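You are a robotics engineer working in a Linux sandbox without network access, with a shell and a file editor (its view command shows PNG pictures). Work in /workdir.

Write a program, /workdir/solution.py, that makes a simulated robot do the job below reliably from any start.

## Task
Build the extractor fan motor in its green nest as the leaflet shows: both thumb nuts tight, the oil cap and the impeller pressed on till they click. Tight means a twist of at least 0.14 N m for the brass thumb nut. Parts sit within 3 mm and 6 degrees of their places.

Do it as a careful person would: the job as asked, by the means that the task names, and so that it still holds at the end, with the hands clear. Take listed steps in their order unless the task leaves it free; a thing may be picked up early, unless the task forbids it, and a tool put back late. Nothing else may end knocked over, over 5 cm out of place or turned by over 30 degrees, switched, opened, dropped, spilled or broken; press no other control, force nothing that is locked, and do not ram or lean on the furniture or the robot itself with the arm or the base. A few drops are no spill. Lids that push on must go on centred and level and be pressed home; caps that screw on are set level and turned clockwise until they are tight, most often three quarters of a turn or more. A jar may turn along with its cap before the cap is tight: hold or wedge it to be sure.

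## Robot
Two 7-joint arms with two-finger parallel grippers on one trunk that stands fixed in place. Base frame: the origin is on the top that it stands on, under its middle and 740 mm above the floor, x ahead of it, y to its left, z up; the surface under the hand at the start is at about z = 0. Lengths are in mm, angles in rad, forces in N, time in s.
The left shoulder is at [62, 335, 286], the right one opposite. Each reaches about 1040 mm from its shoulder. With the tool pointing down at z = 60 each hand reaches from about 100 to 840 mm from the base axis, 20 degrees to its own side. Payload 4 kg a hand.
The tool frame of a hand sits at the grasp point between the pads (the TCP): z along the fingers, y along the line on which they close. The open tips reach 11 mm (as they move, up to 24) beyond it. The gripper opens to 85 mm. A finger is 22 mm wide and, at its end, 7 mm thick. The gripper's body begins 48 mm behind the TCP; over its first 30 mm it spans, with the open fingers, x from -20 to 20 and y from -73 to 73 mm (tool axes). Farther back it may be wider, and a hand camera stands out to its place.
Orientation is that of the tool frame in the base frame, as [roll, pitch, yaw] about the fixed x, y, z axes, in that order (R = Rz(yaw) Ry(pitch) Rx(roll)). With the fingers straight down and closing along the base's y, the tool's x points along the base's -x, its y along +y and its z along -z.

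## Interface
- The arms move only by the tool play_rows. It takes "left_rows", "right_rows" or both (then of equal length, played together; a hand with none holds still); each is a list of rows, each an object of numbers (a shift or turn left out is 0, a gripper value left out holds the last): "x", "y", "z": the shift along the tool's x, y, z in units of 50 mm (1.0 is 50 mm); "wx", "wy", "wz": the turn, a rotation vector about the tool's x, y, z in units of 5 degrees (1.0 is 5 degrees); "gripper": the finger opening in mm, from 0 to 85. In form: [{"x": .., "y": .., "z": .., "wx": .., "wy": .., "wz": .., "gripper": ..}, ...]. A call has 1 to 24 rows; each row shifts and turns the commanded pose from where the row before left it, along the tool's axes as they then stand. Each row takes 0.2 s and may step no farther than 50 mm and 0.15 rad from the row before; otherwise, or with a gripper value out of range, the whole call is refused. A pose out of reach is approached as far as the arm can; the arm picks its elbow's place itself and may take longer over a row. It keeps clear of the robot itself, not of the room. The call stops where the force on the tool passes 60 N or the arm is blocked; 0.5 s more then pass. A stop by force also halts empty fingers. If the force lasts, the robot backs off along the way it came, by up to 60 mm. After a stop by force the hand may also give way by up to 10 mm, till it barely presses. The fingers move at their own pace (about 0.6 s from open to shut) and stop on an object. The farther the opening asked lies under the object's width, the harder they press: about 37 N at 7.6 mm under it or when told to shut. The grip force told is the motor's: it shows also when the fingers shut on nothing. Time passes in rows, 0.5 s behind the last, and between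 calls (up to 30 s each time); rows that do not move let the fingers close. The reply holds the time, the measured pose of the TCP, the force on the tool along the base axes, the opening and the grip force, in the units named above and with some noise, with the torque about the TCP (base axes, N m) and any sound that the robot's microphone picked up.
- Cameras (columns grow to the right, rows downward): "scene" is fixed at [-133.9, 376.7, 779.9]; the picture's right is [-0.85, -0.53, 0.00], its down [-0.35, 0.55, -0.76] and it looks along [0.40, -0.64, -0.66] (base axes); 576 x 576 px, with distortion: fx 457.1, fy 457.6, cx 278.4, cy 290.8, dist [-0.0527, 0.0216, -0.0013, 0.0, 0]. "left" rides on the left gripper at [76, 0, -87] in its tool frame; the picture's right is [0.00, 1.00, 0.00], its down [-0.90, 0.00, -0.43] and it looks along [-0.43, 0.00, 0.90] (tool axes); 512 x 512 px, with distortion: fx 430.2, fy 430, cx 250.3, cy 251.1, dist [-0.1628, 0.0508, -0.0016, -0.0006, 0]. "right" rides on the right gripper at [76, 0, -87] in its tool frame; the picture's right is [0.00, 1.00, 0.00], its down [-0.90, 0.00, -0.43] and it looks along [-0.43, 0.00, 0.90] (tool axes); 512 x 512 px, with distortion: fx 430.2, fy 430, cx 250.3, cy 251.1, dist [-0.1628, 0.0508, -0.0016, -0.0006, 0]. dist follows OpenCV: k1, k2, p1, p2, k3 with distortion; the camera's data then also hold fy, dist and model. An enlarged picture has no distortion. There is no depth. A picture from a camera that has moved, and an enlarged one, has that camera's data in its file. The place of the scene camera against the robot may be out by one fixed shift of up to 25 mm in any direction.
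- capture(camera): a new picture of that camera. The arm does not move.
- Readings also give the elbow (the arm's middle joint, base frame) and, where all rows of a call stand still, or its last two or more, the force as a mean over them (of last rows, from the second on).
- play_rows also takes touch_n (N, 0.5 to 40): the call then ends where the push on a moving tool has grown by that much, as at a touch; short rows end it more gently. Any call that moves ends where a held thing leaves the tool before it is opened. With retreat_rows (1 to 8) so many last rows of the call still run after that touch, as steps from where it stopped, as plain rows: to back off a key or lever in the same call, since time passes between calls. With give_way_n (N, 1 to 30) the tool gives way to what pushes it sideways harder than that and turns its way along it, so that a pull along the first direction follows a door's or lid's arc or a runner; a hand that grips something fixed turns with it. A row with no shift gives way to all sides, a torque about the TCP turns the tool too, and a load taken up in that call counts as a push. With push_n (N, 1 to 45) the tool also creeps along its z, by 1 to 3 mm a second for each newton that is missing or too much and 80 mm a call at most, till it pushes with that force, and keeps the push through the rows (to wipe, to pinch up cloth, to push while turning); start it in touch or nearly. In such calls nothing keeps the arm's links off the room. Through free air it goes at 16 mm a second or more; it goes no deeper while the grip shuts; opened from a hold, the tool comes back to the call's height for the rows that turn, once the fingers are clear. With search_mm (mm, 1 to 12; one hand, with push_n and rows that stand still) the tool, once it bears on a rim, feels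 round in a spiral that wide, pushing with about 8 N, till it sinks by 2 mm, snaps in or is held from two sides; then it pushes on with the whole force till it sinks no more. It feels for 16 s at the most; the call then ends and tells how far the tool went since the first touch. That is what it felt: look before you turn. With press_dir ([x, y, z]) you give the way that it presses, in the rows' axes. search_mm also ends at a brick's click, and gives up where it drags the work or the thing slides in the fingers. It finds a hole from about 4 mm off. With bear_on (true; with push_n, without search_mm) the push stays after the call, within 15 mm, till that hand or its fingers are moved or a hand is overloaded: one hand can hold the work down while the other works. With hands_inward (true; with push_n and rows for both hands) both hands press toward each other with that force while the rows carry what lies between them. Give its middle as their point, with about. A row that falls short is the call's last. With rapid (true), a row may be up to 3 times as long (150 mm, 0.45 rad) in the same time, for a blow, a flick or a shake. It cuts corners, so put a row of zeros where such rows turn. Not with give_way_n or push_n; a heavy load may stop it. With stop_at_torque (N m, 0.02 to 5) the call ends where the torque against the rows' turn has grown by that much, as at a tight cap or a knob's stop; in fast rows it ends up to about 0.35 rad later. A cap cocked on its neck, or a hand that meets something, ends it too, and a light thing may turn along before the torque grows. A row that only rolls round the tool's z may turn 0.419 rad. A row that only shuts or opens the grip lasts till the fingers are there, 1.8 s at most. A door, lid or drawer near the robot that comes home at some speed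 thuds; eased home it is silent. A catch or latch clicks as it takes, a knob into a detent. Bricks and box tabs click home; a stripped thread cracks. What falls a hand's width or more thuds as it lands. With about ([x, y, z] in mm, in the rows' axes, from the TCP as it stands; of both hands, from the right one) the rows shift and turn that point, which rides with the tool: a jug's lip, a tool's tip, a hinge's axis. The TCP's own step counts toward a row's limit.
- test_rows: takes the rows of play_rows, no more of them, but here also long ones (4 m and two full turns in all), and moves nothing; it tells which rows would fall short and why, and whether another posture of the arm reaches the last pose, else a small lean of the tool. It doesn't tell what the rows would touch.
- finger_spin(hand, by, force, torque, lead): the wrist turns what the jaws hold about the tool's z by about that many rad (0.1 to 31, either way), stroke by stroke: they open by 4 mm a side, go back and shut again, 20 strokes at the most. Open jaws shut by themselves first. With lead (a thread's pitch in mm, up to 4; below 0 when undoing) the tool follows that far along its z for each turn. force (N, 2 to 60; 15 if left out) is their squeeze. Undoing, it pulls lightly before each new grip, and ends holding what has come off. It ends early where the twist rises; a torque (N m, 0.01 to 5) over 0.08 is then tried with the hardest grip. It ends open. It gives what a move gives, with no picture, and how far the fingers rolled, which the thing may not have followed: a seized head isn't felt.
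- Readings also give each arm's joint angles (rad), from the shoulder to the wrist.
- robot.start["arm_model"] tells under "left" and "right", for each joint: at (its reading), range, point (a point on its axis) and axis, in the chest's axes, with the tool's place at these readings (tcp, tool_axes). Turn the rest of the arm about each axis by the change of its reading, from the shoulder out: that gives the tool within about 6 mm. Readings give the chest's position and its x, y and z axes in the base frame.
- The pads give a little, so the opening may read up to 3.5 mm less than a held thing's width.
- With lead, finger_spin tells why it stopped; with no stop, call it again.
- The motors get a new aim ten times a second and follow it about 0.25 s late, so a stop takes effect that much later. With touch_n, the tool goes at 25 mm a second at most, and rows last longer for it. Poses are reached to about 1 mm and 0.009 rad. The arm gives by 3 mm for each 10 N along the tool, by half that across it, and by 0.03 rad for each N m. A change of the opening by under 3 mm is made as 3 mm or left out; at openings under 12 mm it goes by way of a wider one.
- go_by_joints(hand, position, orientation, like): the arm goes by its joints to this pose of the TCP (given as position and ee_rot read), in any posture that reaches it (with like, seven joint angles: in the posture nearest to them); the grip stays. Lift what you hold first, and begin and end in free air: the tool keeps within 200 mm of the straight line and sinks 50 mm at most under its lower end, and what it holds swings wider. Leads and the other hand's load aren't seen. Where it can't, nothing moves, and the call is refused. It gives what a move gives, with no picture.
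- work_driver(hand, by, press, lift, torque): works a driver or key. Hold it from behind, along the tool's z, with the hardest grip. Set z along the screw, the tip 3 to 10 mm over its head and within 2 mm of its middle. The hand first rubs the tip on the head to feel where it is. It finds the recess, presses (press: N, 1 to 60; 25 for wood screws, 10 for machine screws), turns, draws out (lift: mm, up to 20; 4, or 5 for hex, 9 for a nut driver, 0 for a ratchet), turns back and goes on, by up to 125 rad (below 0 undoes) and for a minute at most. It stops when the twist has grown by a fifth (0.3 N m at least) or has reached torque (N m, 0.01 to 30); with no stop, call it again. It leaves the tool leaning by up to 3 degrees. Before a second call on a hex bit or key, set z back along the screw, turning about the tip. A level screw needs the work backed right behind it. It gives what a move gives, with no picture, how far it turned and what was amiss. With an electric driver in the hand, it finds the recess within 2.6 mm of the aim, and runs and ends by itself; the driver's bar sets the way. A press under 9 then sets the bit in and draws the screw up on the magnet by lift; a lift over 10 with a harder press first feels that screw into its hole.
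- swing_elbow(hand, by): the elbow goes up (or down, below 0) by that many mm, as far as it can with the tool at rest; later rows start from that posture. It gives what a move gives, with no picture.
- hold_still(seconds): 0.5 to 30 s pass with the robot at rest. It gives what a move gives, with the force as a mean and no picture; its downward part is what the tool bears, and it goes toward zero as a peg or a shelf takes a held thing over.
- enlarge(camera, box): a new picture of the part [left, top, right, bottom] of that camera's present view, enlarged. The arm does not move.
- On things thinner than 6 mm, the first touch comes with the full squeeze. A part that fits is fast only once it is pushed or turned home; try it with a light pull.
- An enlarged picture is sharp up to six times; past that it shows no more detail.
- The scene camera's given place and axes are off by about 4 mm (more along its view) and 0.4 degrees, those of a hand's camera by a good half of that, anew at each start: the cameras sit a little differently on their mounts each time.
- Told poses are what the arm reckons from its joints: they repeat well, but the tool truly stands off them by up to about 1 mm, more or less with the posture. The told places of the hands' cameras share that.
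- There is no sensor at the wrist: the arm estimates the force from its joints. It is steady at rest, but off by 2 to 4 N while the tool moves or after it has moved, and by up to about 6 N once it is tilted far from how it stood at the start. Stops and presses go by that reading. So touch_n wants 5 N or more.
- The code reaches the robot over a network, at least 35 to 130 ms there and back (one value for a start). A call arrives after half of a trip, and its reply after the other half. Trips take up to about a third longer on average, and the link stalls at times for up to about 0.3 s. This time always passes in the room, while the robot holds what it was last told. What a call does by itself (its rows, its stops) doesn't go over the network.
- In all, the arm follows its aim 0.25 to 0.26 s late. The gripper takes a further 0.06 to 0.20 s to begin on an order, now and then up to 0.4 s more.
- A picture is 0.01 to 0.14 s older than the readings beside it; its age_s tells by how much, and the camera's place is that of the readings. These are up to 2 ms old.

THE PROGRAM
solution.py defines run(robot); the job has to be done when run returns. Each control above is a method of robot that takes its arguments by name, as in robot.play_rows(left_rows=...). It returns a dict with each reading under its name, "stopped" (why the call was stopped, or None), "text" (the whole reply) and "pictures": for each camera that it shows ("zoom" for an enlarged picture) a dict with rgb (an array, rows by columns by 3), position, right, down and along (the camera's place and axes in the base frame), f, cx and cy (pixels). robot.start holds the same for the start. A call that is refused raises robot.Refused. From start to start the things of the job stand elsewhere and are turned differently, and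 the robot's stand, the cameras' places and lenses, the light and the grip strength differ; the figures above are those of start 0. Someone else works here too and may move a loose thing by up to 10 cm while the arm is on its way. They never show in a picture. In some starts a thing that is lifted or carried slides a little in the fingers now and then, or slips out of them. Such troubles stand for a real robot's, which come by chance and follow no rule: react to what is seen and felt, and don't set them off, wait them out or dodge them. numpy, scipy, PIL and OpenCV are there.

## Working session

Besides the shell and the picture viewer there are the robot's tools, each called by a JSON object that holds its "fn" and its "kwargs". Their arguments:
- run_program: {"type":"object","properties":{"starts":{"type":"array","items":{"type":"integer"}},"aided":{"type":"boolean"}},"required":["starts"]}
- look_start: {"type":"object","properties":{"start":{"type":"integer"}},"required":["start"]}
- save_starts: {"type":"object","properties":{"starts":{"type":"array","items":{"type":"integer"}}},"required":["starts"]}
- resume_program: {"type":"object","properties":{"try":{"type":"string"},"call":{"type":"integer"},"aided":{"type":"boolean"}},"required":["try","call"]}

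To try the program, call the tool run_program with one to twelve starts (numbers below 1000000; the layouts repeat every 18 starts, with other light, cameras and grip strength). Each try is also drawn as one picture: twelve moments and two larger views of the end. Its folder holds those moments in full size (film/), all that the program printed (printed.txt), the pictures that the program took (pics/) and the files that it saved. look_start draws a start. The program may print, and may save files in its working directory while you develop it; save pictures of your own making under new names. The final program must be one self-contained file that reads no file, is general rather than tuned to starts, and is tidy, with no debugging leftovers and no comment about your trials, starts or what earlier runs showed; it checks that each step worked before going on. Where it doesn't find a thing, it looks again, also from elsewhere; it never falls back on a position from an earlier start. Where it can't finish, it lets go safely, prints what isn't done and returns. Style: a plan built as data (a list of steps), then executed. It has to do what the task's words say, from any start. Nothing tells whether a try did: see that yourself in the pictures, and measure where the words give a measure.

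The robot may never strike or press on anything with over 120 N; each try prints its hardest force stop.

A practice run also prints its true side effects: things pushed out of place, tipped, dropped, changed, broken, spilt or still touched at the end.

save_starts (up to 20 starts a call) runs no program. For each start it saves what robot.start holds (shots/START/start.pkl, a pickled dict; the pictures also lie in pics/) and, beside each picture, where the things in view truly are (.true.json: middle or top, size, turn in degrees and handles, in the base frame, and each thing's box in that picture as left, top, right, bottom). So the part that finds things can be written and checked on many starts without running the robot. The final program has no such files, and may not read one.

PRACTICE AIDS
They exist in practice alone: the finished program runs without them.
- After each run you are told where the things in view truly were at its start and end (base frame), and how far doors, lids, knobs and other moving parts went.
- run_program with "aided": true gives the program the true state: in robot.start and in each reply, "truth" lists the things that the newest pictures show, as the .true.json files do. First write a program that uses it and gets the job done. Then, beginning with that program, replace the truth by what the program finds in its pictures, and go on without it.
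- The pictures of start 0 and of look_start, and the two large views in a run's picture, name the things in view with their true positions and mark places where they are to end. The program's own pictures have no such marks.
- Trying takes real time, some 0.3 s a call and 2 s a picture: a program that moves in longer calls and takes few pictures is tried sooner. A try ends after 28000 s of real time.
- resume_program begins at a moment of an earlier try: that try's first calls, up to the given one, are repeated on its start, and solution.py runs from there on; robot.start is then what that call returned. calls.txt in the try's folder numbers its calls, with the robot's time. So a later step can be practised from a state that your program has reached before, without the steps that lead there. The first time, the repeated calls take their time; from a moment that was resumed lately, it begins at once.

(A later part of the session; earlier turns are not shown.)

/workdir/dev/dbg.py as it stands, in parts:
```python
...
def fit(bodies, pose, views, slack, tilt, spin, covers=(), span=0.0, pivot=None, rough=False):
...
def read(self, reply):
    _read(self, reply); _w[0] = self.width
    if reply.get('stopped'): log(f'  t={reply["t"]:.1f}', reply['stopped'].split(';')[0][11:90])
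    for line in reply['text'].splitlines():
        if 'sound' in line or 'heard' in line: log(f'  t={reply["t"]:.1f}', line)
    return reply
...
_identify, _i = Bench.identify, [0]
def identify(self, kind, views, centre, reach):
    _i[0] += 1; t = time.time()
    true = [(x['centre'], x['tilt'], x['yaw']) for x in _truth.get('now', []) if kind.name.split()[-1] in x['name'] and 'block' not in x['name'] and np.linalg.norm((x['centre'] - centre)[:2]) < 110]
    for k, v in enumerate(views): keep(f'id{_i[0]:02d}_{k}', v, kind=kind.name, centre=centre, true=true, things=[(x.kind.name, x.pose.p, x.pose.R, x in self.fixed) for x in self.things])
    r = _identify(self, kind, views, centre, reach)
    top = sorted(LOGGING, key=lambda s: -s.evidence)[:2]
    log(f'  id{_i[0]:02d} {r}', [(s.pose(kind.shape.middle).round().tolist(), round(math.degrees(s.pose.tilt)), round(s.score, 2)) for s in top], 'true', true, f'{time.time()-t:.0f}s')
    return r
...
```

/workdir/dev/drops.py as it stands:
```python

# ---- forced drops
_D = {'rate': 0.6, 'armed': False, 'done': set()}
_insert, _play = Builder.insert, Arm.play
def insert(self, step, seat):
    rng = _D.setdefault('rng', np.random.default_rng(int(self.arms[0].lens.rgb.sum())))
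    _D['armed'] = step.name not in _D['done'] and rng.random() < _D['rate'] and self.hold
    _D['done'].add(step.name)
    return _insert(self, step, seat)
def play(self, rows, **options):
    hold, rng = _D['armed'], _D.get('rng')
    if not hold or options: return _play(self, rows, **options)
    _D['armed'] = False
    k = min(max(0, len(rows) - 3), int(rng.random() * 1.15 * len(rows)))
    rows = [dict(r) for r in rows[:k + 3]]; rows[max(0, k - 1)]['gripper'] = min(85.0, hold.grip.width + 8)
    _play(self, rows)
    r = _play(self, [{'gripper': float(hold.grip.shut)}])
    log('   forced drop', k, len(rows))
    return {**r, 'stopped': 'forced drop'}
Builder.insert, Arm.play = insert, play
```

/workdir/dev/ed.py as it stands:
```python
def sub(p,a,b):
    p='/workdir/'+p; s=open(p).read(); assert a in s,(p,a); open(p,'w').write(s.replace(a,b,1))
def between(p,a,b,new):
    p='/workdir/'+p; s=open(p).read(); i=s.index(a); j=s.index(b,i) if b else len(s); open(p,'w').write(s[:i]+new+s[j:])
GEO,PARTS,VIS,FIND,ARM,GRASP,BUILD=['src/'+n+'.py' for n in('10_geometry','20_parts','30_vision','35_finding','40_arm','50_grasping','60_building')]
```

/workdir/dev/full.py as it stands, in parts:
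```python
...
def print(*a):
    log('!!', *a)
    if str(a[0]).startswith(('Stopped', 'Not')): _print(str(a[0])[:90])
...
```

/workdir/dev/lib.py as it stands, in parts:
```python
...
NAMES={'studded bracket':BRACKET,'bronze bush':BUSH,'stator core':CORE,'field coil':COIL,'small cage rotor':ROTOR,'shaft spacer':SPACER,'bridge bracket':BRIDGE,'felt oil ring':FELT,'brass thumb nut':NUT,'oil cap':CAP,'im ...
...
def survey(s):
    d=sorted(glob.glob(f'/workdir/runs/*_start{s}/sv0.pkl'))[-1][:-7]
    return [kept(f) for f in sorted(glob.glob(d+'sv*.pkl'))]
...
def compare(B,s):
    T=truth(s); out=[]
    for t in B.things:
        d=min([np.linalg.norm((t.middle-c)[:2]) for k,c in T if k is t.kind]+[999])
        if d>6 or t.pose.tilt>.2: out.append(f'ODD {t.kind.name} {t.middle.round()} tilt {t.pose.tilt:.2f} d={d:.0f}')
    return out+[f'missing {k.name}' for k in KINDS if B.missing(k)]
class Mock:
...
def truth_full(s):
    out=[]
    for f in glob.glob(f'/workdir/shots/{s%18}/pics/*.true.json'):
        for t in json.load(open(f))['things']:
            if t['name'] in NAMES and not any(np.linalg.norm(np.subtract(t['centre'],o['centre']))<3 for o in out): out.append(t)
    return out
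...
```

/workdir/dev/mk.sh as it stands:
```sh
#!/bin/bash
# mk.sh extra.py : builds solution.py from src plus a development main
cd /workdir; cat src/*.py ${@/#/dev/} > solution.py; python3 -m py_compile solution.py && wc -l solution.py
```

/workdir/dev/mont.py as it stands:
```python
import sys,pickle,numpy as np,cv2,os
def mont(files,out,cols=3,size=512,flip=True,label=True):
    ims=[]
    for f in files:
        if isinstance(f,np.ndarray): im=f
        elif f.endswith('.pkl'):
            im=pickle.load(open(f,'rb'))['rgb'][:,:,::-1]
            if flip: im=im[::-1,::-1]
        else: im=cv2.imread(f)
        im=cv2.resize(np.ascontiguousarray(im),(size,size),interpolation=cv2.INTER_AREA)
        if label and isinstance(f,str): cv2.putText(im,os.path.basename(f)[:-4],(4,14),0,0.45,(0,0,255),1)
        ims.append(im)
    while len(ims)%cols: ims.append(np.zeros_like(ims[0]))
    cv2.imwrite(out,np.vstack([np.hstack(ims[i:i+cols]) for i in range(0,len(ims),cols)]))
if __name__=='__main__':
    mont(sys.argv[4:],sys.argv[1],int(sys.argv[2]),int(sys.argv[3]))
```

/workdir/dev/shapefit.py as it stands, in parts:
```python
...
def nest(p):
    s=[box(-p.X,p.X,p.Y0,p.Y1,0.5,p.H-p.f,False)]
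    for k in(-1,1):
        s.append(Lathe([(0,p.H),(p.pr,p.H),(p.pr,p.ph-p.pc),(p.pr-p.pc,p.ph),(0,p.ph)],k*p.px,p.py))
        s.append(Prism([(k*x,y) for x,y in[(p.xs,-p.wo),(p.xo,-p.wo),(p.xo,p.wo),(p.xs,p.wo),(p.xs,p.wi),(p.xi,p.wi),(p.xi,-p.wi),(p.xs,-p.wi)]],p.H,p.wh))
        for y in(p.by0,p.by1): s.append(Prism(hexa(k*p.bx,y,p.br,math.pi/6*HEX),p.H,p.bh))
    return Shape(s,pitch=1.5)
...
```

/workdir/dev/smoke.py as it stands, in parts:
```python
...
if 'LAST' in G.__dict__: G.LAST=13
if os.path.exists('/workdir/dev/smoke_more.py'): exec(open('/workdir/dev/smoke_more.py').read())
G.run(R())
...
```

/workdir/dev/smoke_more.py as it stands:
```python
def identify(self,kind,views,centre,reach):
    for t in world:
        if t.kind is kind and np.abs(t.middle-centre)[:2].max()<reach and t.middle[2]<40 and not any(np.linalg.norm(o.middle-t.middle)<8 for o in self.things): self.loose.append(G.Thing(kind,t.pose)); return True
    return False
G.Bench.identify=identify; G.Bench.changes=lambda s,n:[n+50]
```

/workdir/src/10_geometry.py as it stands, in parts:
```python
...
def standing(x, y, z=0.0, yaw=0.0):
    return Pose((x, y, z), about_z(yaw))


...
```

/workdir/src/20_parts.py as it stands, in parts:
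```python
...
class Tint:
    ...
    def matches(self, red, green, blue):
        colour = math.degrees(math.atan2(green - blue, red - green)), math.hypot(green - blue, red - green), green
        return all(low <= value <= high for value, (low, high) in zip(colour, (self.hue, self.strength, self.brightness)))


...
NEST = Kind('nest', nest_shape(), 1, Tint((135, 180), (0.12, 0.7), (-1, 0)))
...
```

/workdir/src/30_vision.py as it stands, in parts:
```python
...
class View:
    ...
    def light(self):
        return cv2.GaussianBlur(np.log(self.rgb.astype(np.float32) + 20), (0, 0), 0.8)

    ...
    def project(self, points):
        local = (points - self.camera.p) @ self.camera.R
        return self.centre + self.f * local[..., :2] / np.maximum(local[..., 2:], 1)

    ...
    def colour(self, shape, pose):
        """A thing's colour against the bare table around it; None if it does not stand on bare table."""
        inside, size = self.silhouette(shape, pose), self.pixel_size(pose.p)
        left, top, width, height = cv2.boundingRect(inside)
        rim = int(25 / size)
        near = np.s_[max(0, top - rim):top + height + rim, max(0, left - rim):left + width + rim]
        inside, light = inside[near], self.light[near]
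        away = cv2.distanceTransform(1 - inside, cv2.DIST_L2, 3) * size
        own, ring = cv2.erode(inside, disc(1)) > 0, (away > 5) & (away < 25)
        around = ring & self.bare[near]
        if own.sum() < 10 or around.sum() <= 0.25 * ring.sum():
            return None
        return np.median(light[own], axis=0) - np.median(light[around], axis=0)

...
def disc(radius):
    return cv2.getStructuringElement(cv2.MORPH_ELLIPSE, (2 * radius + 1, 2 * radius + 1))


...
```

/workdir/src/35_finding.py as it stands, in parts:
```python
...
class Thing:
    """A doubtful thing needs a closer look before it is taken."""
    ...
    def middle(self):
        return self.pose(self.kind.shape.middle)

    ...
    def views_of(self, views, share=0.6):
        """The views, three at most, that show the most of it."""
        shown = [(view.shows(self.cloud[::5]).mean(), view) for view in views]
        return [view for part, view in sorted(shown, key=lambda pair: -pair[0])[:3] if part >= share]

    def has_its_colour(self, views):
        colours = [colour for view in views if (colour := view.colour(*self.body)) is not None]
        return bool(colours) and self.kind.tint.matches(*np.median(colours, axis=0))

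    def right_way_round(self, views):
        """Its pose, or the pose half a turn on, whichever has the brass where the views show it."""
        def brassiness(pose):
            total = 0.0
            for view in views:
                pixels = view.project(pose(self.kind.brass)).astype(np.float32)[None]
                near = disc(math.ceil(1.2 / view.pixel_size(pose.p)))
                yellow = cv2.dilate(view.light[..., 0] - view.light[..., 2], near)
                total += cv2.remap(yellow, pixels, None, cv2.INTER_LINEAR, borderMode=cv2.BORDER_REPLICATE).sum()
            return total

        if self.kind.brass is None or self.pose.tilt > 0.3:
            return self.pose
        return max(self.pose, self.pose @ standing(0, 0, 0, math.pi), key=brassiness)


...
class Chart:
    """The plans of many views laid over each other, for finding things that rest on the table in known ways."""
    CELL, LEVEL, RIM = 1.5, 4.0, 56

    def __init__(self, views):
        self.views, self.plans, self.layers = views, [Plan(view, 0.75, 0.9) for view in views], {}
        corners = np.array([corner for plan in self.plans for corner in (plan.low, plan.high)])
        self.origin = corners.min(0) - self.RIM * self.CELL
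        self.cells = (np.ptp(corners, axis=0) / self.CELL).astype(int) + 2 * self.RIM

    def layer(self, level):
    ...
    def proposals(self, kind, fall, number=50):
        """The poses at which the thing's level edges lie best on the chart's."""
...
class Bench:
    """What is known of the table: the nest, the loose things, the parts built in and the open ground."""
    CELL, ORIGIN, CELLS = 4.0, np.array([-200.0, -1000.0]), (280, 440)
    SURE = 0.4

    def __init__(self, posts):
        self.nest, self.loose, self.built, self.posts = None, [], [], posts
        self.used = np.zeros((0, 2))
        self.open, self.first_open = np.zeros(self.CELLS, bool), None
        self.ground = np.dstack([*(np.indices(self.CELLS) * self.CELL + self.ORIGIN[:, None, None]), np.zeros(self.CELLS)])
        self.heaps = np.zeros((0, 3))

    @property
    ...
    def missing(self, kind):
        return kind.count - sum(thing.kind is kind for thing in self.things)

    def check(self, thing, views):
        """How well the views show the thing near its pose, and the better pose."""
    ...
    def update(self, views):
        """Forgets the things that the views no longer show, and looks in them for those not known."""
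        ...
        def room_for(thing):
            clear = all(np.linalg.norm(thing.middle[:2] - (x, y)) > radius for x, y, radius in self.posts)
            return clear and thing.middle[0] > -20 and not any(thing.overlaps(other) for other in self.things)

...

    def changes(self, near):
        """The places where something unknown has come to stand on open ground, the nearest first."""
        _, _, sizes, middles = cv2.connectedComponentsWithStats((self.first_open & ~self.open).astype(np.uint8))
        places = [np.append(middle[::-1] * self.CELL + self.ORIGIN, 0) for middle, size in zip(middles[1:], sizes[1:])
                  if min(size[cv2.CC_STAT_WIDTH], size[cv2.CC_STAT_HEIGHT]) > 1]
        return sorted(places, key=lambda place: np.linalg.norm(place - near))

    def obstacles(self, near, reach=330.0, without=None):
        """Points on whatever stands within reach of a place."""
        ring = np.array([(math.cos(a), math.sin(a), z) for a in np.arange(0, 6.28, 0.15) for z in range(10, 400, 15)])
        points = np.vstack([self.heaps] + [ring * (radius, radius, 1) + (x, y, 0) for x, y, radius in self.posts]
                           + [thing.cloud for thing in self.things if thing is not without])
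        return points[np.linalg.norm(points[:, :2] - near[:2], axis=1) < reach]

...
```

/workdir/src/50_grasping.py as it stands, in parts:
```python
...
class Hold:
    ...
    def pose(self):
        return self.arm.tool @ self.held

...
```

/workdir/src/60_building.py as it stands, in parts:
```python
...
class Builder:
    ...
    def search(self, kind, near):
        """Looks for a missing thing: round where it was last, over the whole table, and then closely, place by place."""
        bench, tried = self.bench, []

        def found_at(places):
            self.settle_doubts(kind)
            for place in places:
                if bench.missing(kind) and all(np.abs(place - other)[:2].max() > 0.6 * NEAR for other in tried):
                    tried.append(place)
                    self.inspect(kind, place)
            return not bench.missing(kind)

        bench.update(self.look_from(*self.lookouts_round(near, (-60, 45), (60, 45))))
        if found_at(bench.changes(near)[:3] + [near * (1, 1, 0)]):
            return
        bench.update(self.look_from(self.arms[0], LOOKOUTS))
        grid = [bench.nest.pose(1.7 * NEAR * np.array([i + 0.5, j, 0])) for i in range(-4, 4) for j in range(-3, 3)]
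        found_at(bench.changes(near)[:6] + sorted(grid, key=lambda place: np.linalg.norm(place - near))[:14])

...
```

{"fn": "run_program", "kwargs": {"starts": [5,20,21,24,27,46], "aided": true}}

```text
start 5: the program ran to its end; ended at 32 s after 33 calls; force stops 0; side effects: none; picture: runs/031_start5/film.png
truly, at the start (base frame, mm): studded bracket middle [277.0, -209.0, 36.0], turned 66.0 degrees; bronze bush middle [485.0, -297.0, 9.0], turned 93.0 degrees; stator core middle [201.0, -428.0, 8.0], turned -131.0 degrees; field coil middle [355.0, -246.0, 17.0], turned 9.0 degrees; small cage rotor middle [340.0, -510.0, 48.0], turned -70.0 degrees; shaft spacer middle [417.0, -277.0, 5.0], turned -59.0 degrees; bridge bracket middle [332.0, -569.0, 14.0], turned 10.0 degrees; bronze bush middle [286.0, -350.0, 9.0], turned -16.0 degrees; felt oil ring middle [189.0, -577.0, 4.0], turned -129.0 degrees; brass thumb nut middle [465.0, -482.0, 10.0], turned -21.0 degrees; brass thumb nut middle [100.0, -572.0, 10.0], turned 144.0 degrees; oil cap middle [107.0, -470.0, 10.0], turned 80.0 degrees; impeller middle [513.0, -495.0, 12.0], turned -91.0 degrees; domed wire guard middle [405.0, -23.0, 30.0], turned -90.0 degrees; push-on retainer middle [250.0, -6.0, 8.0], turned -90.0 degrees; centre cap middle [250.0, -80.0, 10.0], turned -90.0 degrees
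truly, at the end (base frame, mm): studded bracket middle [277.0, -209.0, 36.0], turned 66.0 degrees; stator core middle [201.0, -428.0, 8.0], turned -131.0 degrees; field coil middle [355.0, -246.0, 17.0], turned 9.0 degrees; small cage rotor middle [340.0, -510.0, 48.0], turned -70.0 degrees; shaft spacer middle [417.0, -277.0, 5.0], turned -59.0 degrees; bridge bracket middle [332.0, -569.0, 14.0], turned 10.0 degrees; bronze bush middle [286.0, -350.0, 9.0], turned -16.0 degrees; felt oil ring middle [189.0, -577.0, 4.0], turned -129.0 degrees; brass thumb nut middle [100.0, -572.0, 10.0], turned 144.0 degrees; oil cap middle [107.0, -470.0, 10.0], turned 80.0 degrees; centre cap middle [250.0, -80.0, 10.0], turned -90.0 degrees; push-on retainer middle [250.0, -6.0, 8.0], turned -90.0 degrees; push-on retainer middle [250.0, 135.0, 8.0], turned -90.0 degrees; push-on retainer middle [250.0, 41.0, 8.0], turned -90.0 degrees; push-on retainer middle [250.0, 88.0, 8.0], turned -90.0 degrees
CRASH

start 20: the program ran to its end; ended at 36 s after 34 calls; force stops 0; side effects: none; picture: runs/031_start20/film.png
truly, at the start (base frame, mm): studded bracket middle [164.0, -342.0, 36.0], turned 17.0 degrees; bronze bush middle [258.0, -24.0, 9.0], turned 55.0 degrees; stator core middle [525.0, -30.0, 8.0], turned 154.0 degrees; field coil middle [156.0, 2.0, 17.0], turned 130.0 degrees; small cage rotor middle [340.0, -33.0, 48.0], turned -31.0 degrees; shaft spacer middle [243.0, -130.0, 5.0], turned -16.0 degrees; bridge bracket middle [315.0, -346.0, 14.0], turned -112.0 degrees; bronze bush middle [583.0, -233.0, 9.0], turned -19.0 degrees; felt oil ring middle [351.0, -110.0, 4.0], turned -131.0 degrees; brass thumb nut middle [237.0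, -345.0, 10.0], turned -162.0 degrees; brass thumb nut middle [294.0, -183.0, 10.0], turned -109.0 degrees; oil cap middle [183.0, -153.0, 10.0], turned -19.0 degrees; impeller middle [442.0, -369.0, 12.0], turned 85.0 degrees; rotor block middle [520.0, -155.0, 10.0], turned -90.0 degrees; extractor motor leaflet middle [713.0, -209.0, 133.0], turned -92.0 degrees; chrome trim ring middle [565.0, 160.0, 5.0], turned -90.0 degrees
truly, at the end (base frame, mm): studded bracket middle [164.0, -342.0, 36.0], turned 17.0 degrees; bronze bush middle [258.0, -24.0, 9.0], turned 55.0 degrees; stator core middle [525.0, -30.0, 8.0], turned 154.0 degrees; field coil middle [156.0, 2.0, 17.0], turned 130.0 degrees; small cage rotor middle [340.0, -33.0, 48.0], turned -31.0 degrees; shaft spacer middle [243.0, -130.0, 5.0], turned -16.0 degrees; bridge bracket middle [315.0, -346.0, 14.0], turned -112.0 degrees; bronze bush middle [583.0, -233.0, 9.0], turned -19.0 degrees; felt oil ring middle [351.0, -110.0, 4.0], turned -131.0 degrees; brass thumb nut middle [237.0, -345.0, 10.0], turned -162.0 degrees; brass thumb nut middle [294.0, -183.0, 10.0], turned -109.0 degrees; oil cap middle [183.0, -153.0, 10.0], turned -19.0 degrees; impeller middle [442.0, -369.0, 12.0], turned 85.0 degrees; domed wire guard middle [405.0, 177.0, 30.0], turned -90.0 degrees; push-on retainer middle [250.0, 335.0, 8.0], turned -90.0 degrees; centre cap middle [250.0, 120.0, 10.0], turned -90.0 degrees
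CRASH

start 21: the program ran to its end; ended at 39 s after 34 calls; force stops 0; side effects: none; picture: runs/031_start21/film.png
truly, at the start (base frame, mm): studded bracket middle [148.0, -13.0, 36.0], turned 46.0 degrees; bronze bush middle [271.0, -252.0, 9.0], turned 53.0 degrees; stator core middle [302.0, -47.0, 8.0], turned 164.0 degrees; field coil middle [155.0, -247.0, 17.0], turned 86.0 degrees; small cage rotor middle [541.0, 30.0, 48.0], turned -87.0 degrees; shaft spacer middle [494.0, -208.0, 5.0], turned 98.0 degrees; bridge bracket middle [162.0, -390.0, 14.0], turned -10.0 degrees; bronze bush middle [514.0, -242.0, 9.0], turned 93.0 degrees; felt oil ring middle [411.0, -372.0, 4.0], turned -12.0 degrees; brass thumb nut middle [187.0, -330.0, 10.0], turned -97.0 degrees; brass thumb nut middle [330.0, -267.0, 10.0], turned -113.0 degrees; oil cap middle [363.0, -335.0, 10.0], turned 156.0 degrees; impeller middle [505.0, -324.0, 12.0], turned -149.0 degrees; domed wire guard middle [405.0, 177.0, 30.0], turned -90.0 degrees; centre cap middle [250.0, 120.0, 10.0], turned -90.0 degrees; rotor block middle [520.0, -155.0, 10.0], turned -90.0 degrees
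truly, at the end (base frame, mm): studded bracket middle [148.0, -13.0, 36.0], turned 46.0 degrees; bronze bush middle [271.0, -252.0, 9.0], turned 53.0 degrees; stator core middle [302.0, -47.0, 8.0], turned 164.0 degrees; field coil middle [155.0, -247.0, 17.0], turned 86.0 degrees; small cage rotor middle [541.0, 30.0, 48.0], turned -87.0 degrees; shaft spacer middle [494.0, -208.0, 5.0], turned 98.0 degrees; bridge bracket middle [162.0, -390.0, 14.0], turned -10.0 degrees; bronze bush middle [514.0, -242.0, 9.0], turned 93.0 degrees; felt oil ring middle [411.0, -372.0, 4.0], turned -12.0 degrees; brass thumb nut middle [187.0, -330.0, 10.0], turned -97.0 degrees; brass thumb nut middle [330.0, -267.0, 10.0], turned -113.0 degrees; oil cap middle [363.0, -335.0, 10.0], turned 156.0 degrees; impeller middle [505.0, -324.0, 12.0], turned -149.0 degrees; domed wire guard middle [405.0, 177.0, 30.0], turned -90.0 degrees; push-on retainer middle [250.0, 194.0, 8.0], turned -90.0 degrees; centre cap middle [250.0, 120.0, 10.0], turned -90.0 degrees
CRASH

start 24: the program ran to its end; ended at 32 s after 33 calls; force stops 0; side effects: none; picture: runs/031_start24/film.png
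truly, at the start (base frame, mm): studded bracket middle [283.0, -88.0, 36.0], turned 68.0 degrees; bronze bush middle [249.0, -376.0, 9.0], turned 117.0 degrees; stator core middle [371.0, -90.0, 8.0], turned -114.0 degrees; field coil middle [205.0, -224.0, 17.0], turned -121.0 degrees; small cage rotor middle [539.0, -158.0, 48.0], turned -35.0 degrees; shaft spacer middle [286.0, -292.0, 5.0], turned -177.0 degrees; bridge bracket middle [386.0, -208.0, 14.0], turned 40.0 degrees; bronze bush middle [120.0, -412.0, 9.0], turned 148.0 degrees; felt oil ring middle [479.0, -353.0, 4.0], turned -178.0 degrees; brass thumb nut middle [355.0, -448.0, 10.0], turned -178.0 degrees; brass thumb nut middle [555.0, -355.0, 10.0], turned -25.0 degrees; oil cap middle [151.0, -352.0, 10.0], turned 103.0 degrees; impeller middle [532.0, -440.0, 12.0], turned -167.0 degrees; chrome trim ring middle [565.0, 60.0, 5.0], turned -90.0 degrees; domed wire guard middle [405.0, 77.0, 30.0], turned -90.0 degrees; small fan motor middle [561.0, 170.0, 60.0], turned -90.0 degrees
truly, at the end (base frame, mm): studded bracket middle [283.0, -88.0, 36.0], turned 68.0 degrees; bronze bush middle [249.0, -376.0, 9.0], turned 117.0 degrees; stator core middle [371.0, -90.0, 8.0], turned -114.0 degrees; field coil middle [205.0, -224.0, 17.0], turned -121.0 degrees; small cage rotor middle [539.0, -158.0, 48.0], turned -35.0 degrees; shaft spacer middle [286.0, -292.0, 5.0], turned -177.0 degrees; bridge bracket middle [386.0, -208.0, 14.0], turned 40.0 degrees; bronze bush middle [120.0, -412.0, 9.0], turned 148.0 degrees; felt oil ring middle [479.0, -353.0, 4.0], turned -178.0 degrees; brass thumb nut middle [355.0, -448.0, 10.0], turned -178.0 degrees; brass thumb nut middle [555.0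, -355.0, 10.0], turned -25.0 degrees; oil cap middle [151.0, -352.0, 10.0], turned 103.0 degrees; impeller middle [532.0, -440.0, 12.0], turned -167.0 degrees; centre cap middle [250.0, 20.0, 10.0], turned -90.0 degrees; domed wire guard middle [405.0, 77.0, 30.0], turned -90.0 degrees
CRASH

start 27: the program ran to its end; ended at 36 s after 34 calls; force stops 0; side effects: none; picture: runs/031_start27/film.png
truly, at the start (base frame, mm): studded bracket middle [73.0, -241.0, 36.0], turned -173.0 degrees; bronze bush middle [430.0, -21.0, 9.0], turned 151.0 degrees; stator core middle [297.0, 2.0, 8.0], turned 95.0 degrees; field coil middle [381.0, 86.0, 17.0], turned 115.0 degrees; small cage rotor middle [254.0, -253.0, 48.0], turned 0.0 degrees; shaft spacer middle [310.0, -315.0, 5.0], turned -59.0 degrees; bridge bracket middle [184.0, -72.0, 14.0], turned -46.0 degrees; bronze bush middle [396.0, -286.0, 9.0], turned -142.0 degrees; felt oil ring middle [374.0, -27.0, 4.0], turned 75.0 degrees; brass thumb nut middle [146.0, -261.0, 10.0], turned 1.0 degrees; brass thumb nut middle [352.0, -338.0, 10.0], turned -139.0 degrees; oil cap middle [220.0, -330.0, 10.0], turned 4.0 degrees; impeller middle [480.0, -250.0, 12.0], turned -102.0 degrees; yellow duster middle [471.0, -728.0, 21.0], its own corners [[562.0, -643.0, 1.0], [478.0, -707.0, 2.0], [534.0, -849.0, 1.0], [363.0, -685.0, 1.0]], 25% lying open; extractor motor leaflet middle [660.0, -140.0, 133.0], turned -93.0 degrees; rotor block middle [470.0, -105.0, 10.0], turned -90.0 degrees
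truly, at the end (base frame, mm): studded bracket middle [73.0, -241.0, 36.0], turned -173.0 degrees; bronze bush middle [430.0, -21.0, 9.0], turned 151.0 degrees; stator core middle [297.0, 2.0, 8.0], turned 95.0 degrees; field coil middle [381.0, 86.0, 17.0], turned 115.0 degrees; small cage rotor middle [254.0, -253.0, 48.0], turned 0.0 degrees; shaft spacer middle [310.0, -315.0, 5.0], turned -59.0 degrees; bridge bracket middle [184.0, -72.0, 14.0], turned -46.0 degrees; bronze bush middle [396.0, -286.0, 9.0], turned -142.0 degrees; felt oil ring middle [374.0, -27.0, 4.0], turned 75.0 degrees; brass thumb nut middle [146.0, -261.0, 10.0], turned 1.0 degrees; brass thumb nut middle [352.0, -338.0, 10.0], turned -139.0 degrees; oil cap middle [220.0, -330.0, 10.0], turned 4.0 degrees; impeller middle [480.0, -250.0, 12.0], turned -102.0 degrees; domed wire guard middle [355.0, 227.0, 30.0], turned -90.0 degrees; push-on retainer middle [200.0, 244.0, 8.0], turned -90.0 degrees; centre cap middle [200.0, 170.0, 10.0], turned -90.0 degrees
CRASH

start 46: the program ran to its end; ended at 35 s after 33 calls; force stops 0; side effects: none; picture: runs/031_start46/film.png
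truly, at the start (base frame, mm): studded bracket middle [206.0, -378.0, 36.0], turned -143.0 degrees; bronze bush middle [259.0, -567.0, 9.0], turned -14.0 degrees; stator core middle [438.0, -591.0, 8.0], turned 159.0 degrees; field coil middle [416.0, -360.0, 17.0], turned 121.0 degrees; small cage rotor middle [323.0, -365.0, 48.0], turned 5.0 degrees; shaft spacer middle [246.0, -618.0, 5.0], turned 117.0 degrees; bridge bracket middle [45.0, -639.0, 14.0], turned 118.0 degrees; bronze bush middle [210.0, -293.0, 9.0], turned -36.0 degrees; felt oil ring middle [97.0, -547.0, 4.0], turned -23.0 degrees; brass thumb nut middle [511.0, -716.0, 10.0], turned -89.0 degrees; brass thumb nut middle [210.0, -536.0, 10.0], turned 109.0 degrees; oil cap middle [222.0, -714.0, 10.0], turned 141.0 degrees; impeller middle [419.0, -710.0, 12.0], turned -105.0 degrees; cabin fan leaflet middle [679.0, 55.0, 133.0], turned -90.0 degrees; rotor block middle [470.0, -505.0, 10.0], turned -90.0 degrees; small fan motor middle [511.0, -80.0, 60.0], turned -90.0 degrees
truly, at the end (base frame, mm): studded bracket middle [206.0, -378.0, 36.0], turned -143.0 degrees; bronze bush middle [259.0, -567.0, 9.0], turned -14.0 degrees; stator core middle [438.0, -591.0, 8.0], turned 159.0 degrees; field coil middle [416.0, -360.0, 17.0], turned 121.0 degrees; small cage rotor middle [323.0, -365.0, 48.0], turned 5.0 degrees; shaft spacer middle [246.0, -618.0, 5.0], turned 117.0 degrees; bridge bracket middle [45.0, -639.0, 14.0], turned 118.0 degrees; bronze bush middle [210.0, -293.0, 9.0], turned -36.0 degrees; felt oil ring middle [97.0, -547.0, 4.0], turned -23.0 degrees; brass thumb nut middle [511.0, -716.0, 10.0], turned -89.0 degrees; brass thumb nut middle [210.0, -536.0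, 10.0], turned 109.0 degrees; oil cap middle [222.0, -714.0, 10.0], turned 141.0 degrees; impeller middle [419.0, -710.0, 12.0], turned -105.0 degrees; dished wire guard middle [355.0, 283.0, 27.0], turned -90.0 degrees; push-on retainer middle [200.0, -109.0, 8.0], turned -90.0 degrees; push-on retainer middle [200.0, -156.0, 8.0], turned -90.0 degrees
CRASH
```

```bash
cd /workdir && tail -22 runs/031_start5/log.txt | cut -c1-200
```

```text
    builder.prepare()
    ~~~~~~~~~~~~~~~^^
  File "solution.py", line 2003, in g
    return f(self, *a, **k)
  File "solution.py", line 1538, in prepare
    self.bench.update(self.look_from(self.arms[0], LOOKOUTS))
    ~~~~~~~~~~~~~~~~~^^^^^^^^^^^^^^^^^^^^^^^^^^^^^^^^^^^^^^^^
  File "solution.py", line 2013, in update
    _update(self, views)
    ~~~~~~~^^^^^^^^^^^^^
  File "solution.py", line 941, in update
    self.find(chart, kind, [0], self.SURE + 0.12)
    ~~~~~~~~~^^^^^^^^^^^^^^^^^^^^^^^^^^^^^^^^^^^^
  File "solution.py", line 954, in find
    hopefuls = (Thing(kind, pose) for pose in chart.proposals(kind, fall))
                                              ~~~~~~~~~~~~~~~^^^^^^^^^^^^
  File "solution.py", line 836, in proposals
    cv2.scaleAdd(field[i:i + h, j:j + w], share, total, total)
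    ~~~~~~~~~~~~^^^^^^^^^^^^^^^^^^^^^^^^^^^^^^^^^^^^^^^^^^^^^^
cv2.error: OpenCV(4.12.0) /io/opencv/modules/core/src/matmul.dispatch.cpp:657: error: (-215:Assertion failed) src1.size == src2.size in function 'scaleAdd'
```

```bash
cd /workdir/dev && export OMP_NUM_THREADS=1 && sed -i 's/CELL, LEVEL, RIM = 1.5, 4.0, 56/CELL, LEVEL, RIM = 1.5, 4.0, 64/' ../src/35_finding.py && cat > t31.py <<'EOF'
from lib import *
for s in map(int,sys.argv[1:]):
    t=time.time(); b=Builder(Mock(s)); b.bench.update(survey(s)); print(s,[c for c in compare(b.bench,s)],f'{time.time()-t:.0f}s',flush=True)
EOF
ls ../runs/*/sv0.pkl | sed 's/.*_start//; s/\/.*//' | sort -n | uniq | tr '\n' ' '; echo; (timeout 550 python3 t31.py 5 20 21 24 > ../tmp/a.txt 2>&1 &); timeout 550 python3 t31.py 27 46 16 11; sleep 10; cat ../tmp/a.txt
```

```text
0 1 2 3 5 8 9 11 12 14 16 17 18 19 20 21 23 24 26 27 29 34 35 46 
27 [] 11s
46 [] 10s
16 [] 8s
11 ['ODD studded bracket [  94. -227.   35.] tilt 0.00 d=999', 'ODD bronze bush [ 219. -552.    9.] tilt 0.00 d=382'] 8s
5 ['ODD rotor block [ 522. -354.   10.] tilt 0.00 d=999', 'missing thumb nut'] 12s
20 [] 10s
21 ['missing thumb nut', 'missing bronze bush'] 11s
24 ['ODD rotor block [ 520. -258.   11.] tilt 0.00 d=999'] 13s
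```

```bash
cd /workdir/dev && export OMP_NUM_THREADS=1 && cat > t32.py <<'EOF'
from lib import *
ims=[]
for s in map(int,sys.argv[1:]):
    V=survey(s); b=Builder(Mock(s)); B=b.bench; B.update(V); ch=Chart(V)
    for o in truth_full(s):
        k=NAMES[o['name']]; c=np.array(o['centre'])
        if any(t.kind is k and np.linalg.norm(t.middle-c)<8 for t in B.things): continue
        for fall in k.rests:
            for n,p in enumerate(ch.proposals(k,fall)):
                t=Thing(k,p)
                if np.linalg.norm((t.middle-c)[:2])<8:
                    vs=t.views_of(V); cols=[v.colour(*t.body) for v in vs]
                    f=fit(k.shape,p,vs,(3,3,.5 if not fall else 2),.1 if fall else .002,.1)
                    desc=[None if x is None else (round(math.degrees(math.atan2(x[1]-x[2],x[0]-x[1]))),round(math.hypot(x[1]-x[2],x[0]-x[1]),2),round(float(x[1]),2)) for x in cols]
                    print(s,k.name,c,'fall',round(fall,2),'rank',n,len(vs),desc,t.has_its_colour(vs),round(f.score,2))
        t=Thing(k,standing(*c[:2]))
        for v in t.views_of(V):
            u=v.project(c).astype(int); im=cv2.copyMakeBorder(v.rgb[:,:,::-1].copy(),60,60,60,60,0); ims.append(cv2.resize(im[u[1]:u[1]+120,u[0]:u[0]+120],None,fx=2,fy=2,interpolation=cv2.INTER_CUBIC))
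while len(ims)%5: ims.append(ims[0]*0)
cv2.imwrite('/workdir/tmp/m.png',np.vstack([np.hstack(ims[i:i+5]) for i in range(0,len(ims),5)]))
EOF
python3 t32.py 21 5
```

```text
21 bronze bush [ 271. -252.    9.] fall 0 rank 0 3 [(53, 0.56, -0.55), (79, 0.35, -0.04), (59, 0.52, -0.05)] False 0.67
21 bronze bush [ 271. -252.    9.] fall 1.57 rank 32 3 [(53, 0.56, -0.54), (57, 0.26, -0.32), (39, 0.37, -0.35)] True 0.32
21 bronze bush [ 271. -252.    9.] fall 3.14 rank 0 3 [(55, 0.53, -0.55), (69, 0.35, -0.16), (55, 0.51, -0.15)] False 0.31
21 thumb nut [ 187. -330.   10.] fall 0 rank 1 3 [(71, 0.68, -0.49), (106, 0.04, 0.27), (84, 0.18, 0.08)] False 0.72
21 thumb nut [ 187. -330.   10.] fall 1.57 rank 25 3 [(71, 0.65, -0.48), (78, 0.1, 0.15), (72, 0.22, -0.15)] False 0.27
21 thumb nut [ 187. -330.   10.] fall 3.14 rank 2 3 [(72, 0.63, -0.47), (70, 0.14, 0.05), (63, 0.32, -0.37)] False 0.33
5 thumb nut [ 465. -482.   10.] fall 1.57 rank 24 3 [(69, 0.58, -0.4), (72, 0.67, -0.35), (71, 0.66, -0.35)] True 0.3
```

View /workdir/tmp/m.png

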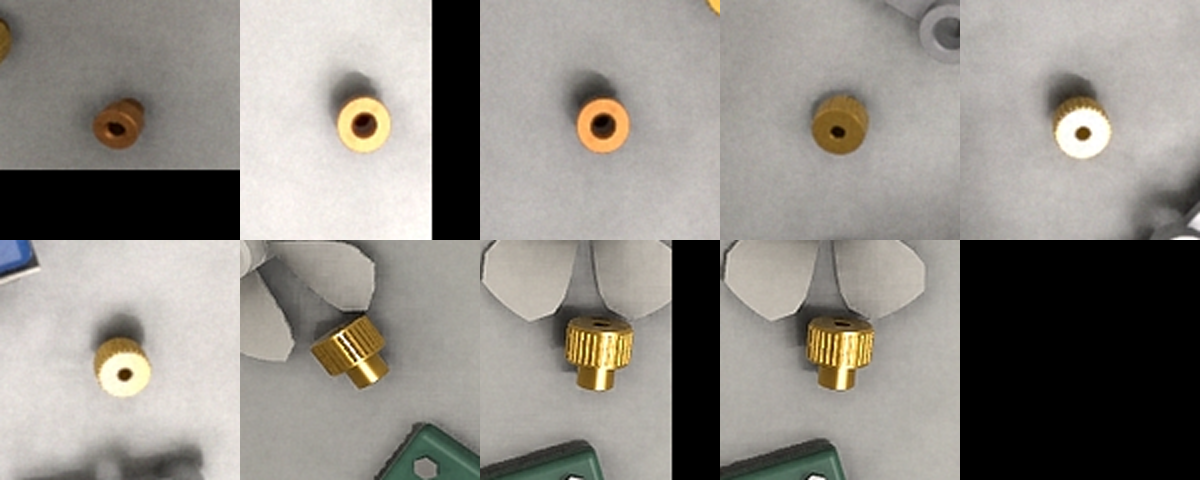

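```bash
cd /workdir/dev && export OMP_NUM_THREADS=1 && cat > x.py <<'EOF'
from ed import *
sub(VIS,'''"""A thing's colour against the bare table around it; None if it does not stand on bare table."""''','''"""A thing's colour, without its glare, against the bare table around it; None if there is none around it."""''')
sub(VIS,"""        return np.median(light[own], axis=0)""","""        matt = own & (cv2.dilate(self.rgb[near].max(2), disc(1)) < 245)
        own = matt if matt.sum() > 0.12 * own.sum() else own
        return np.median(light[own], axis=0)""")
between(FIND,"    def changes(self, near):","    def obstacles(",'''    def oddities(self, near):
        """The places round the nest where something small and unknown stands: new ones and near ones first."""
        found = []
        for odd in (self.first_open & ~self.open, ~self.open):
            _, _, sizes, middles = cv2.connectedComponentsWithStats(odd.astype(np.uint8))
            sides = sizes[:, [cv2.CC_STAT_WIDTH, cv2.CC_STAT_HEIGHT]] * self.CELL
            small = middles[(sides.min(1) > self.CELL) & (sides.max(1) < 130)]
            places = [np.append(middle[::-1] * self.CELL + self.ORIGIN, 0) for middle in small]
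            found += sorted(places, key=lambda place: np.linalg.norm(place - near))
        return [place for place in found if np.linalg.norm(place - self.nest.middle) < 400]

''')
s=open('/workdir/'+BUILD).read().replace('bench.changes(','bench.oddities('); open('/workdir/'+BUILD,'w').write(s)
sub('dev/smoke_more.py','Bench.changes','Bench.oddities')
sub('dev/t31.py',"f'{time.time()-t:.0f}s'","[p[:2].round().tolist() for p in b.bench.oddities(b.bench.nest.middle)],f'{time.time()-t:.0f}s'")
sub('dev/lib.py',"if d>6 or t.pose.tilt>.2:","if 6<d<300 or t.pose.tilt>.2:")
EOF
python3 x.py; (timeout 550 python3 t31.py 0 1 2 3 5 8 9 11 12 14 16 17 > ../tmp/a.txt 2>&1 &); timeout 550 python3 t31.py 18 19 20 21 23 24 26 27 29 34 35 46; sleep 10; cat ../tmp/a.txt
```

```text
18 [] [[197.0, 173.0]] 10s
19 [] [[194.0, 171.0]] 10s
20 [] [[361.0, -16.0], [246.0, 121.0], [65.0, -39.0]] 10s
21 ['missing bronze bush'] [[272.0, -250.0], [247.0, 122.0]] 10s
23 ['missing thumb nut', 'missing felt ring'] [[462.0, -478.0], [190.0, -576.0], [251.0, -78.0], [70.0, -240.0]] 15s
24 ['missing felt ring'] [[481.0, -354.0], [559.0, -253.0], [248.0, 19.0], [70.0, -143.0]] 15s
26 ['missing felt ring'] [[493.0, -350.0], [197.0, 172.0]] 11s
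27 [] [[507.0, -80.0], [199.0, 172.0]] 10s
29 ['ODD felt ring [ 592. -148.   16.] tilt 1.57 d=376'] [[256.0, -312.0], [70.0, -370.0], [198.0, -27.0], [18.0, -189.0]] 22s
34 ['missing felt ring'] [[416.0, -174.0], [250.0, 24.0]] 13s
35 [] [[248.0, 122.0], [68.0, -38.0]] 10s
46 [] [[525.0, -712.0], [60.0, -636.0], [199.0, -230.0]] 12s
0 [] [[202.0, 169.0]] 9s
1 ['missing felt ring'] [[195.0, 171.0]] 8s
2 [] [[183.0, 13.0], [91.0, -358.0], [245.0, 120.0], [67.0, -41.0]] 13s
3 [] [[249.0, 120.0]] 8s
5 ['missing thumb nut'] [[462.0, -478.0], [252.0, -77.0], [70.0, -238.0]] 11s
8 ['ODD oil cap [396. 291.  12.] tilt 1.55 d=494'] [[262.0, -186.0], [223.0, -212.0], [198.0, 172.0]] 18s
9 ['missing studded bracket'] [[198.0, 168.0]] 10s
11 [] [[353.0, -97.0], [198.0, -29.0], [11.0, -140.0]] 9s
12 [] [[158.0, -233.0], [248.0, 119.0]] 9s
14 [] [[289.0, -207.0], [555.0, -125.0], [249.0, 122.0], [90.0, 56.0]] 12s
16 [] [[251.0, 24.0], [72.0, -139.0], [55.0, -108.0]] 9s
17 [] [[243.0, 121.0]] 12s
```

```bash
cd /workdir/dev && export OMP_NUM_THREADS=1 && cat > x.py <<'EOF'
from ed import *
sub(VIS,'''"""A thing's colour, without its glare, against the bare table around it; None if there is none around it."""''','''"""A thing's colour against the bare table around it; None if it does not stand on bare table."""''')
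sub(VIS,"""        matt = own & (cv2.dilate(self.rgb[near].max(2), disc(1)) < 245)
        own = matt if matt.sum() > 0.12 * own.sum() else own
""","")
between(FIND,"    def has_its_colour(","    def right_way_round",'''    def has_its_colour(self, views):
        """Judged by the views together or, as metal may glare, by the one that shows it darkest."""
        colours = [colour for view in views if (colour := view.colour(*self.body)) is not None]
        return bool(colours) and any(self.kind.tint.matches(*colour) for colour in (np.median(colours, axis=0), min(colours, key=sum)))

''')
EOF
python3 x.py; (timeout 550 python3 t31.py 0 1 2 3 5 8 9 11 12 14 16 17 > ../tmp/a.txt 2>&1 &); timeout 550 python3 t31.py 18 19 20 21 23 24 26 27 29 34 35 46 | cut -d']' -f1,2; sleep 10; cat ../tmp/a.txt | cut -d']' -f1,2
```

```text
18 [] [[197.0, 173.0
19 [] [[194.0, 171.0
20 [] [[361.0, -16.0
21 [] [[247.0, 122.0
23 ['missing thumb nut'] [[462.0, -478.0
24 [] [[559.0, -253.0
26 [] [[197.0, 172.0
27 [] [[507.0, -80.0
29 ['ODD felt ring [ 592. -148.   16.] tilt 1.57 d=376'
34 [] [[250.0, 24.0
35 [] [[248.0, 122.0
46 [] [[525.0, -712.0
0 [] [[202.0, 169.0
1 ['missing felt ring'] [[195.0, 171.0
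2 [] [[183.0, 13.0
3 [] [[249.0, 120.0
5 ['missing thumb nut'] [[462.0, -478.0
8 ['ODD oil cap [396. 291.  12.] tilt 1.55 d=494'
9 ['missing studded bracket'] [[198.0, 168.0
11 [] [[353.0, -97.0
12 [] [[158.0, -233.0
14 [] [[289.0, -207.0
16 [] [[251.0, 24.0
17 [] [[243.0, 121.0
```

```bash
cd /workdir/dev && export OMP_NUM_THREADS=1 && python3 t32.py 29 1 8 9; ls -d ../runs/*_start{29,1,8,9}/sv0.pkl
```

```text
29 felt ring [ 255. -316.    4.] fall 0 rank 0 3 [(54, 0.08, -0.04), (65, 0.1, 0.11), (73, 0.1, -0.07)] True 0.49
8 oil cap [ 265. -185.   10.] fall 0 rank 0 2 [(-46, 0.02, -0.97), (-48, 0.02, -0.64)] True 0.48
8 oil cap [ 265. -185.   10.] fall 3.14 rank 5 2 [(-46, 0.02, -0.97), (-49, 0.02, -0.64)] True 0.34
../runs/010_start1/sv0.pkl
../runs/010_start8/sv0.pkl
../runs/010_start9/sv0.pkl
../runs/028_start29/sv0.pkl
```

View /workdir/tmp/m.png

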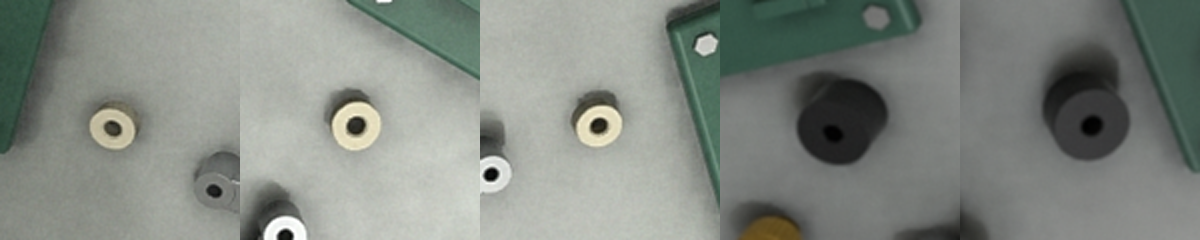

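```bash
cd /workdir/dev && export OMP_NUM_THREADS=1 && cat > x.py <<'EOF'
from ed import *
between(FIND,"        found = []\n        for fall in falls if self.missing","    def identify(",'''        def merit(seen):
            far = self.nest is not None and np.linalg.norm(seen.pose.p - self.nest.middle) > self.RANGE
            return seen.score - 0.08 * (seen.pose.tilt > 0.1) - 0.1 * far

        found = []
        for fall in falls if self.missing(kind) else ():
            hopefuls = (Thing(kind, pose) for pose in chart.proposals(kind, fall))
            fits = (self.check(thing, chart.views) for thing in hopefuls if room_for(thing))
            found += itertools.islice((seen for seen in fits if seen.score > 0), 3 + 2 * kind.count)
        for seen in sorted(found, key=merit, reverse=True):
            thing = Thing(kind, seen.pose, self.first_open is not None or seen.pose.tilt > 0.1 or merit(seen) < 0.45)
            if merit(seen) > least and self.missing(kind) and room_for(thing):
                if kind is NEST:
                    self.nest = thing
                else:
                    self.loose.append(thing)
                self.used = np.vstack([self.used, thing.middle[:2]])

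''')
sub(FIND,"    SURE = 0.4\n","    SURE, RANGE = 0.4, 380.0\n")
sub(FIND,"self.nest.middle) < 400]","self.nest.middle) < self.RANGE]")
EOF
python3 x.py; python3 t31.py 29 8 21 | cut -d']' -f1,2; cd ..; dev/mk.sh dbg.py full.py drops.py
```

```text
29 ['ODD felt ring [ 592. -148.   16.] tilt 1.57 d=376'
8 [] [[222.0, -214.0
21 [] [[247.0, 122.0
2122 solution.py
```

```bash
cd /workdir/dev && export OMP_NUM_THREADS=1 && cat > x.py <<'EOF'
from ed import *
sub(FIND,"""            return seen.score - 0.08 * (seen.pose.tilt > 0.1) - 0.1 * far
""","""            afloat = abs(seen.pose(kind.shape.cloud)[:, 2].min()) > 4.5
            return seen.score - 0.08 * (seen.pose.tilt > 0.1) - 0.1 * (int(far) + int(afloat))
""")
EOF
python3 x.py; python3 t31.py 29 8 21 16 | cut -d']' -f1,2; cd ..; dev/mk.sh dbg.py full.py drops.py
```

```text
29 [] [[70.0, -370.0
8 [] [[222.0, -214.0
21 [] [[247.0, 122.0
16 [] [[251.0, 24.0
2123 solution.py
```

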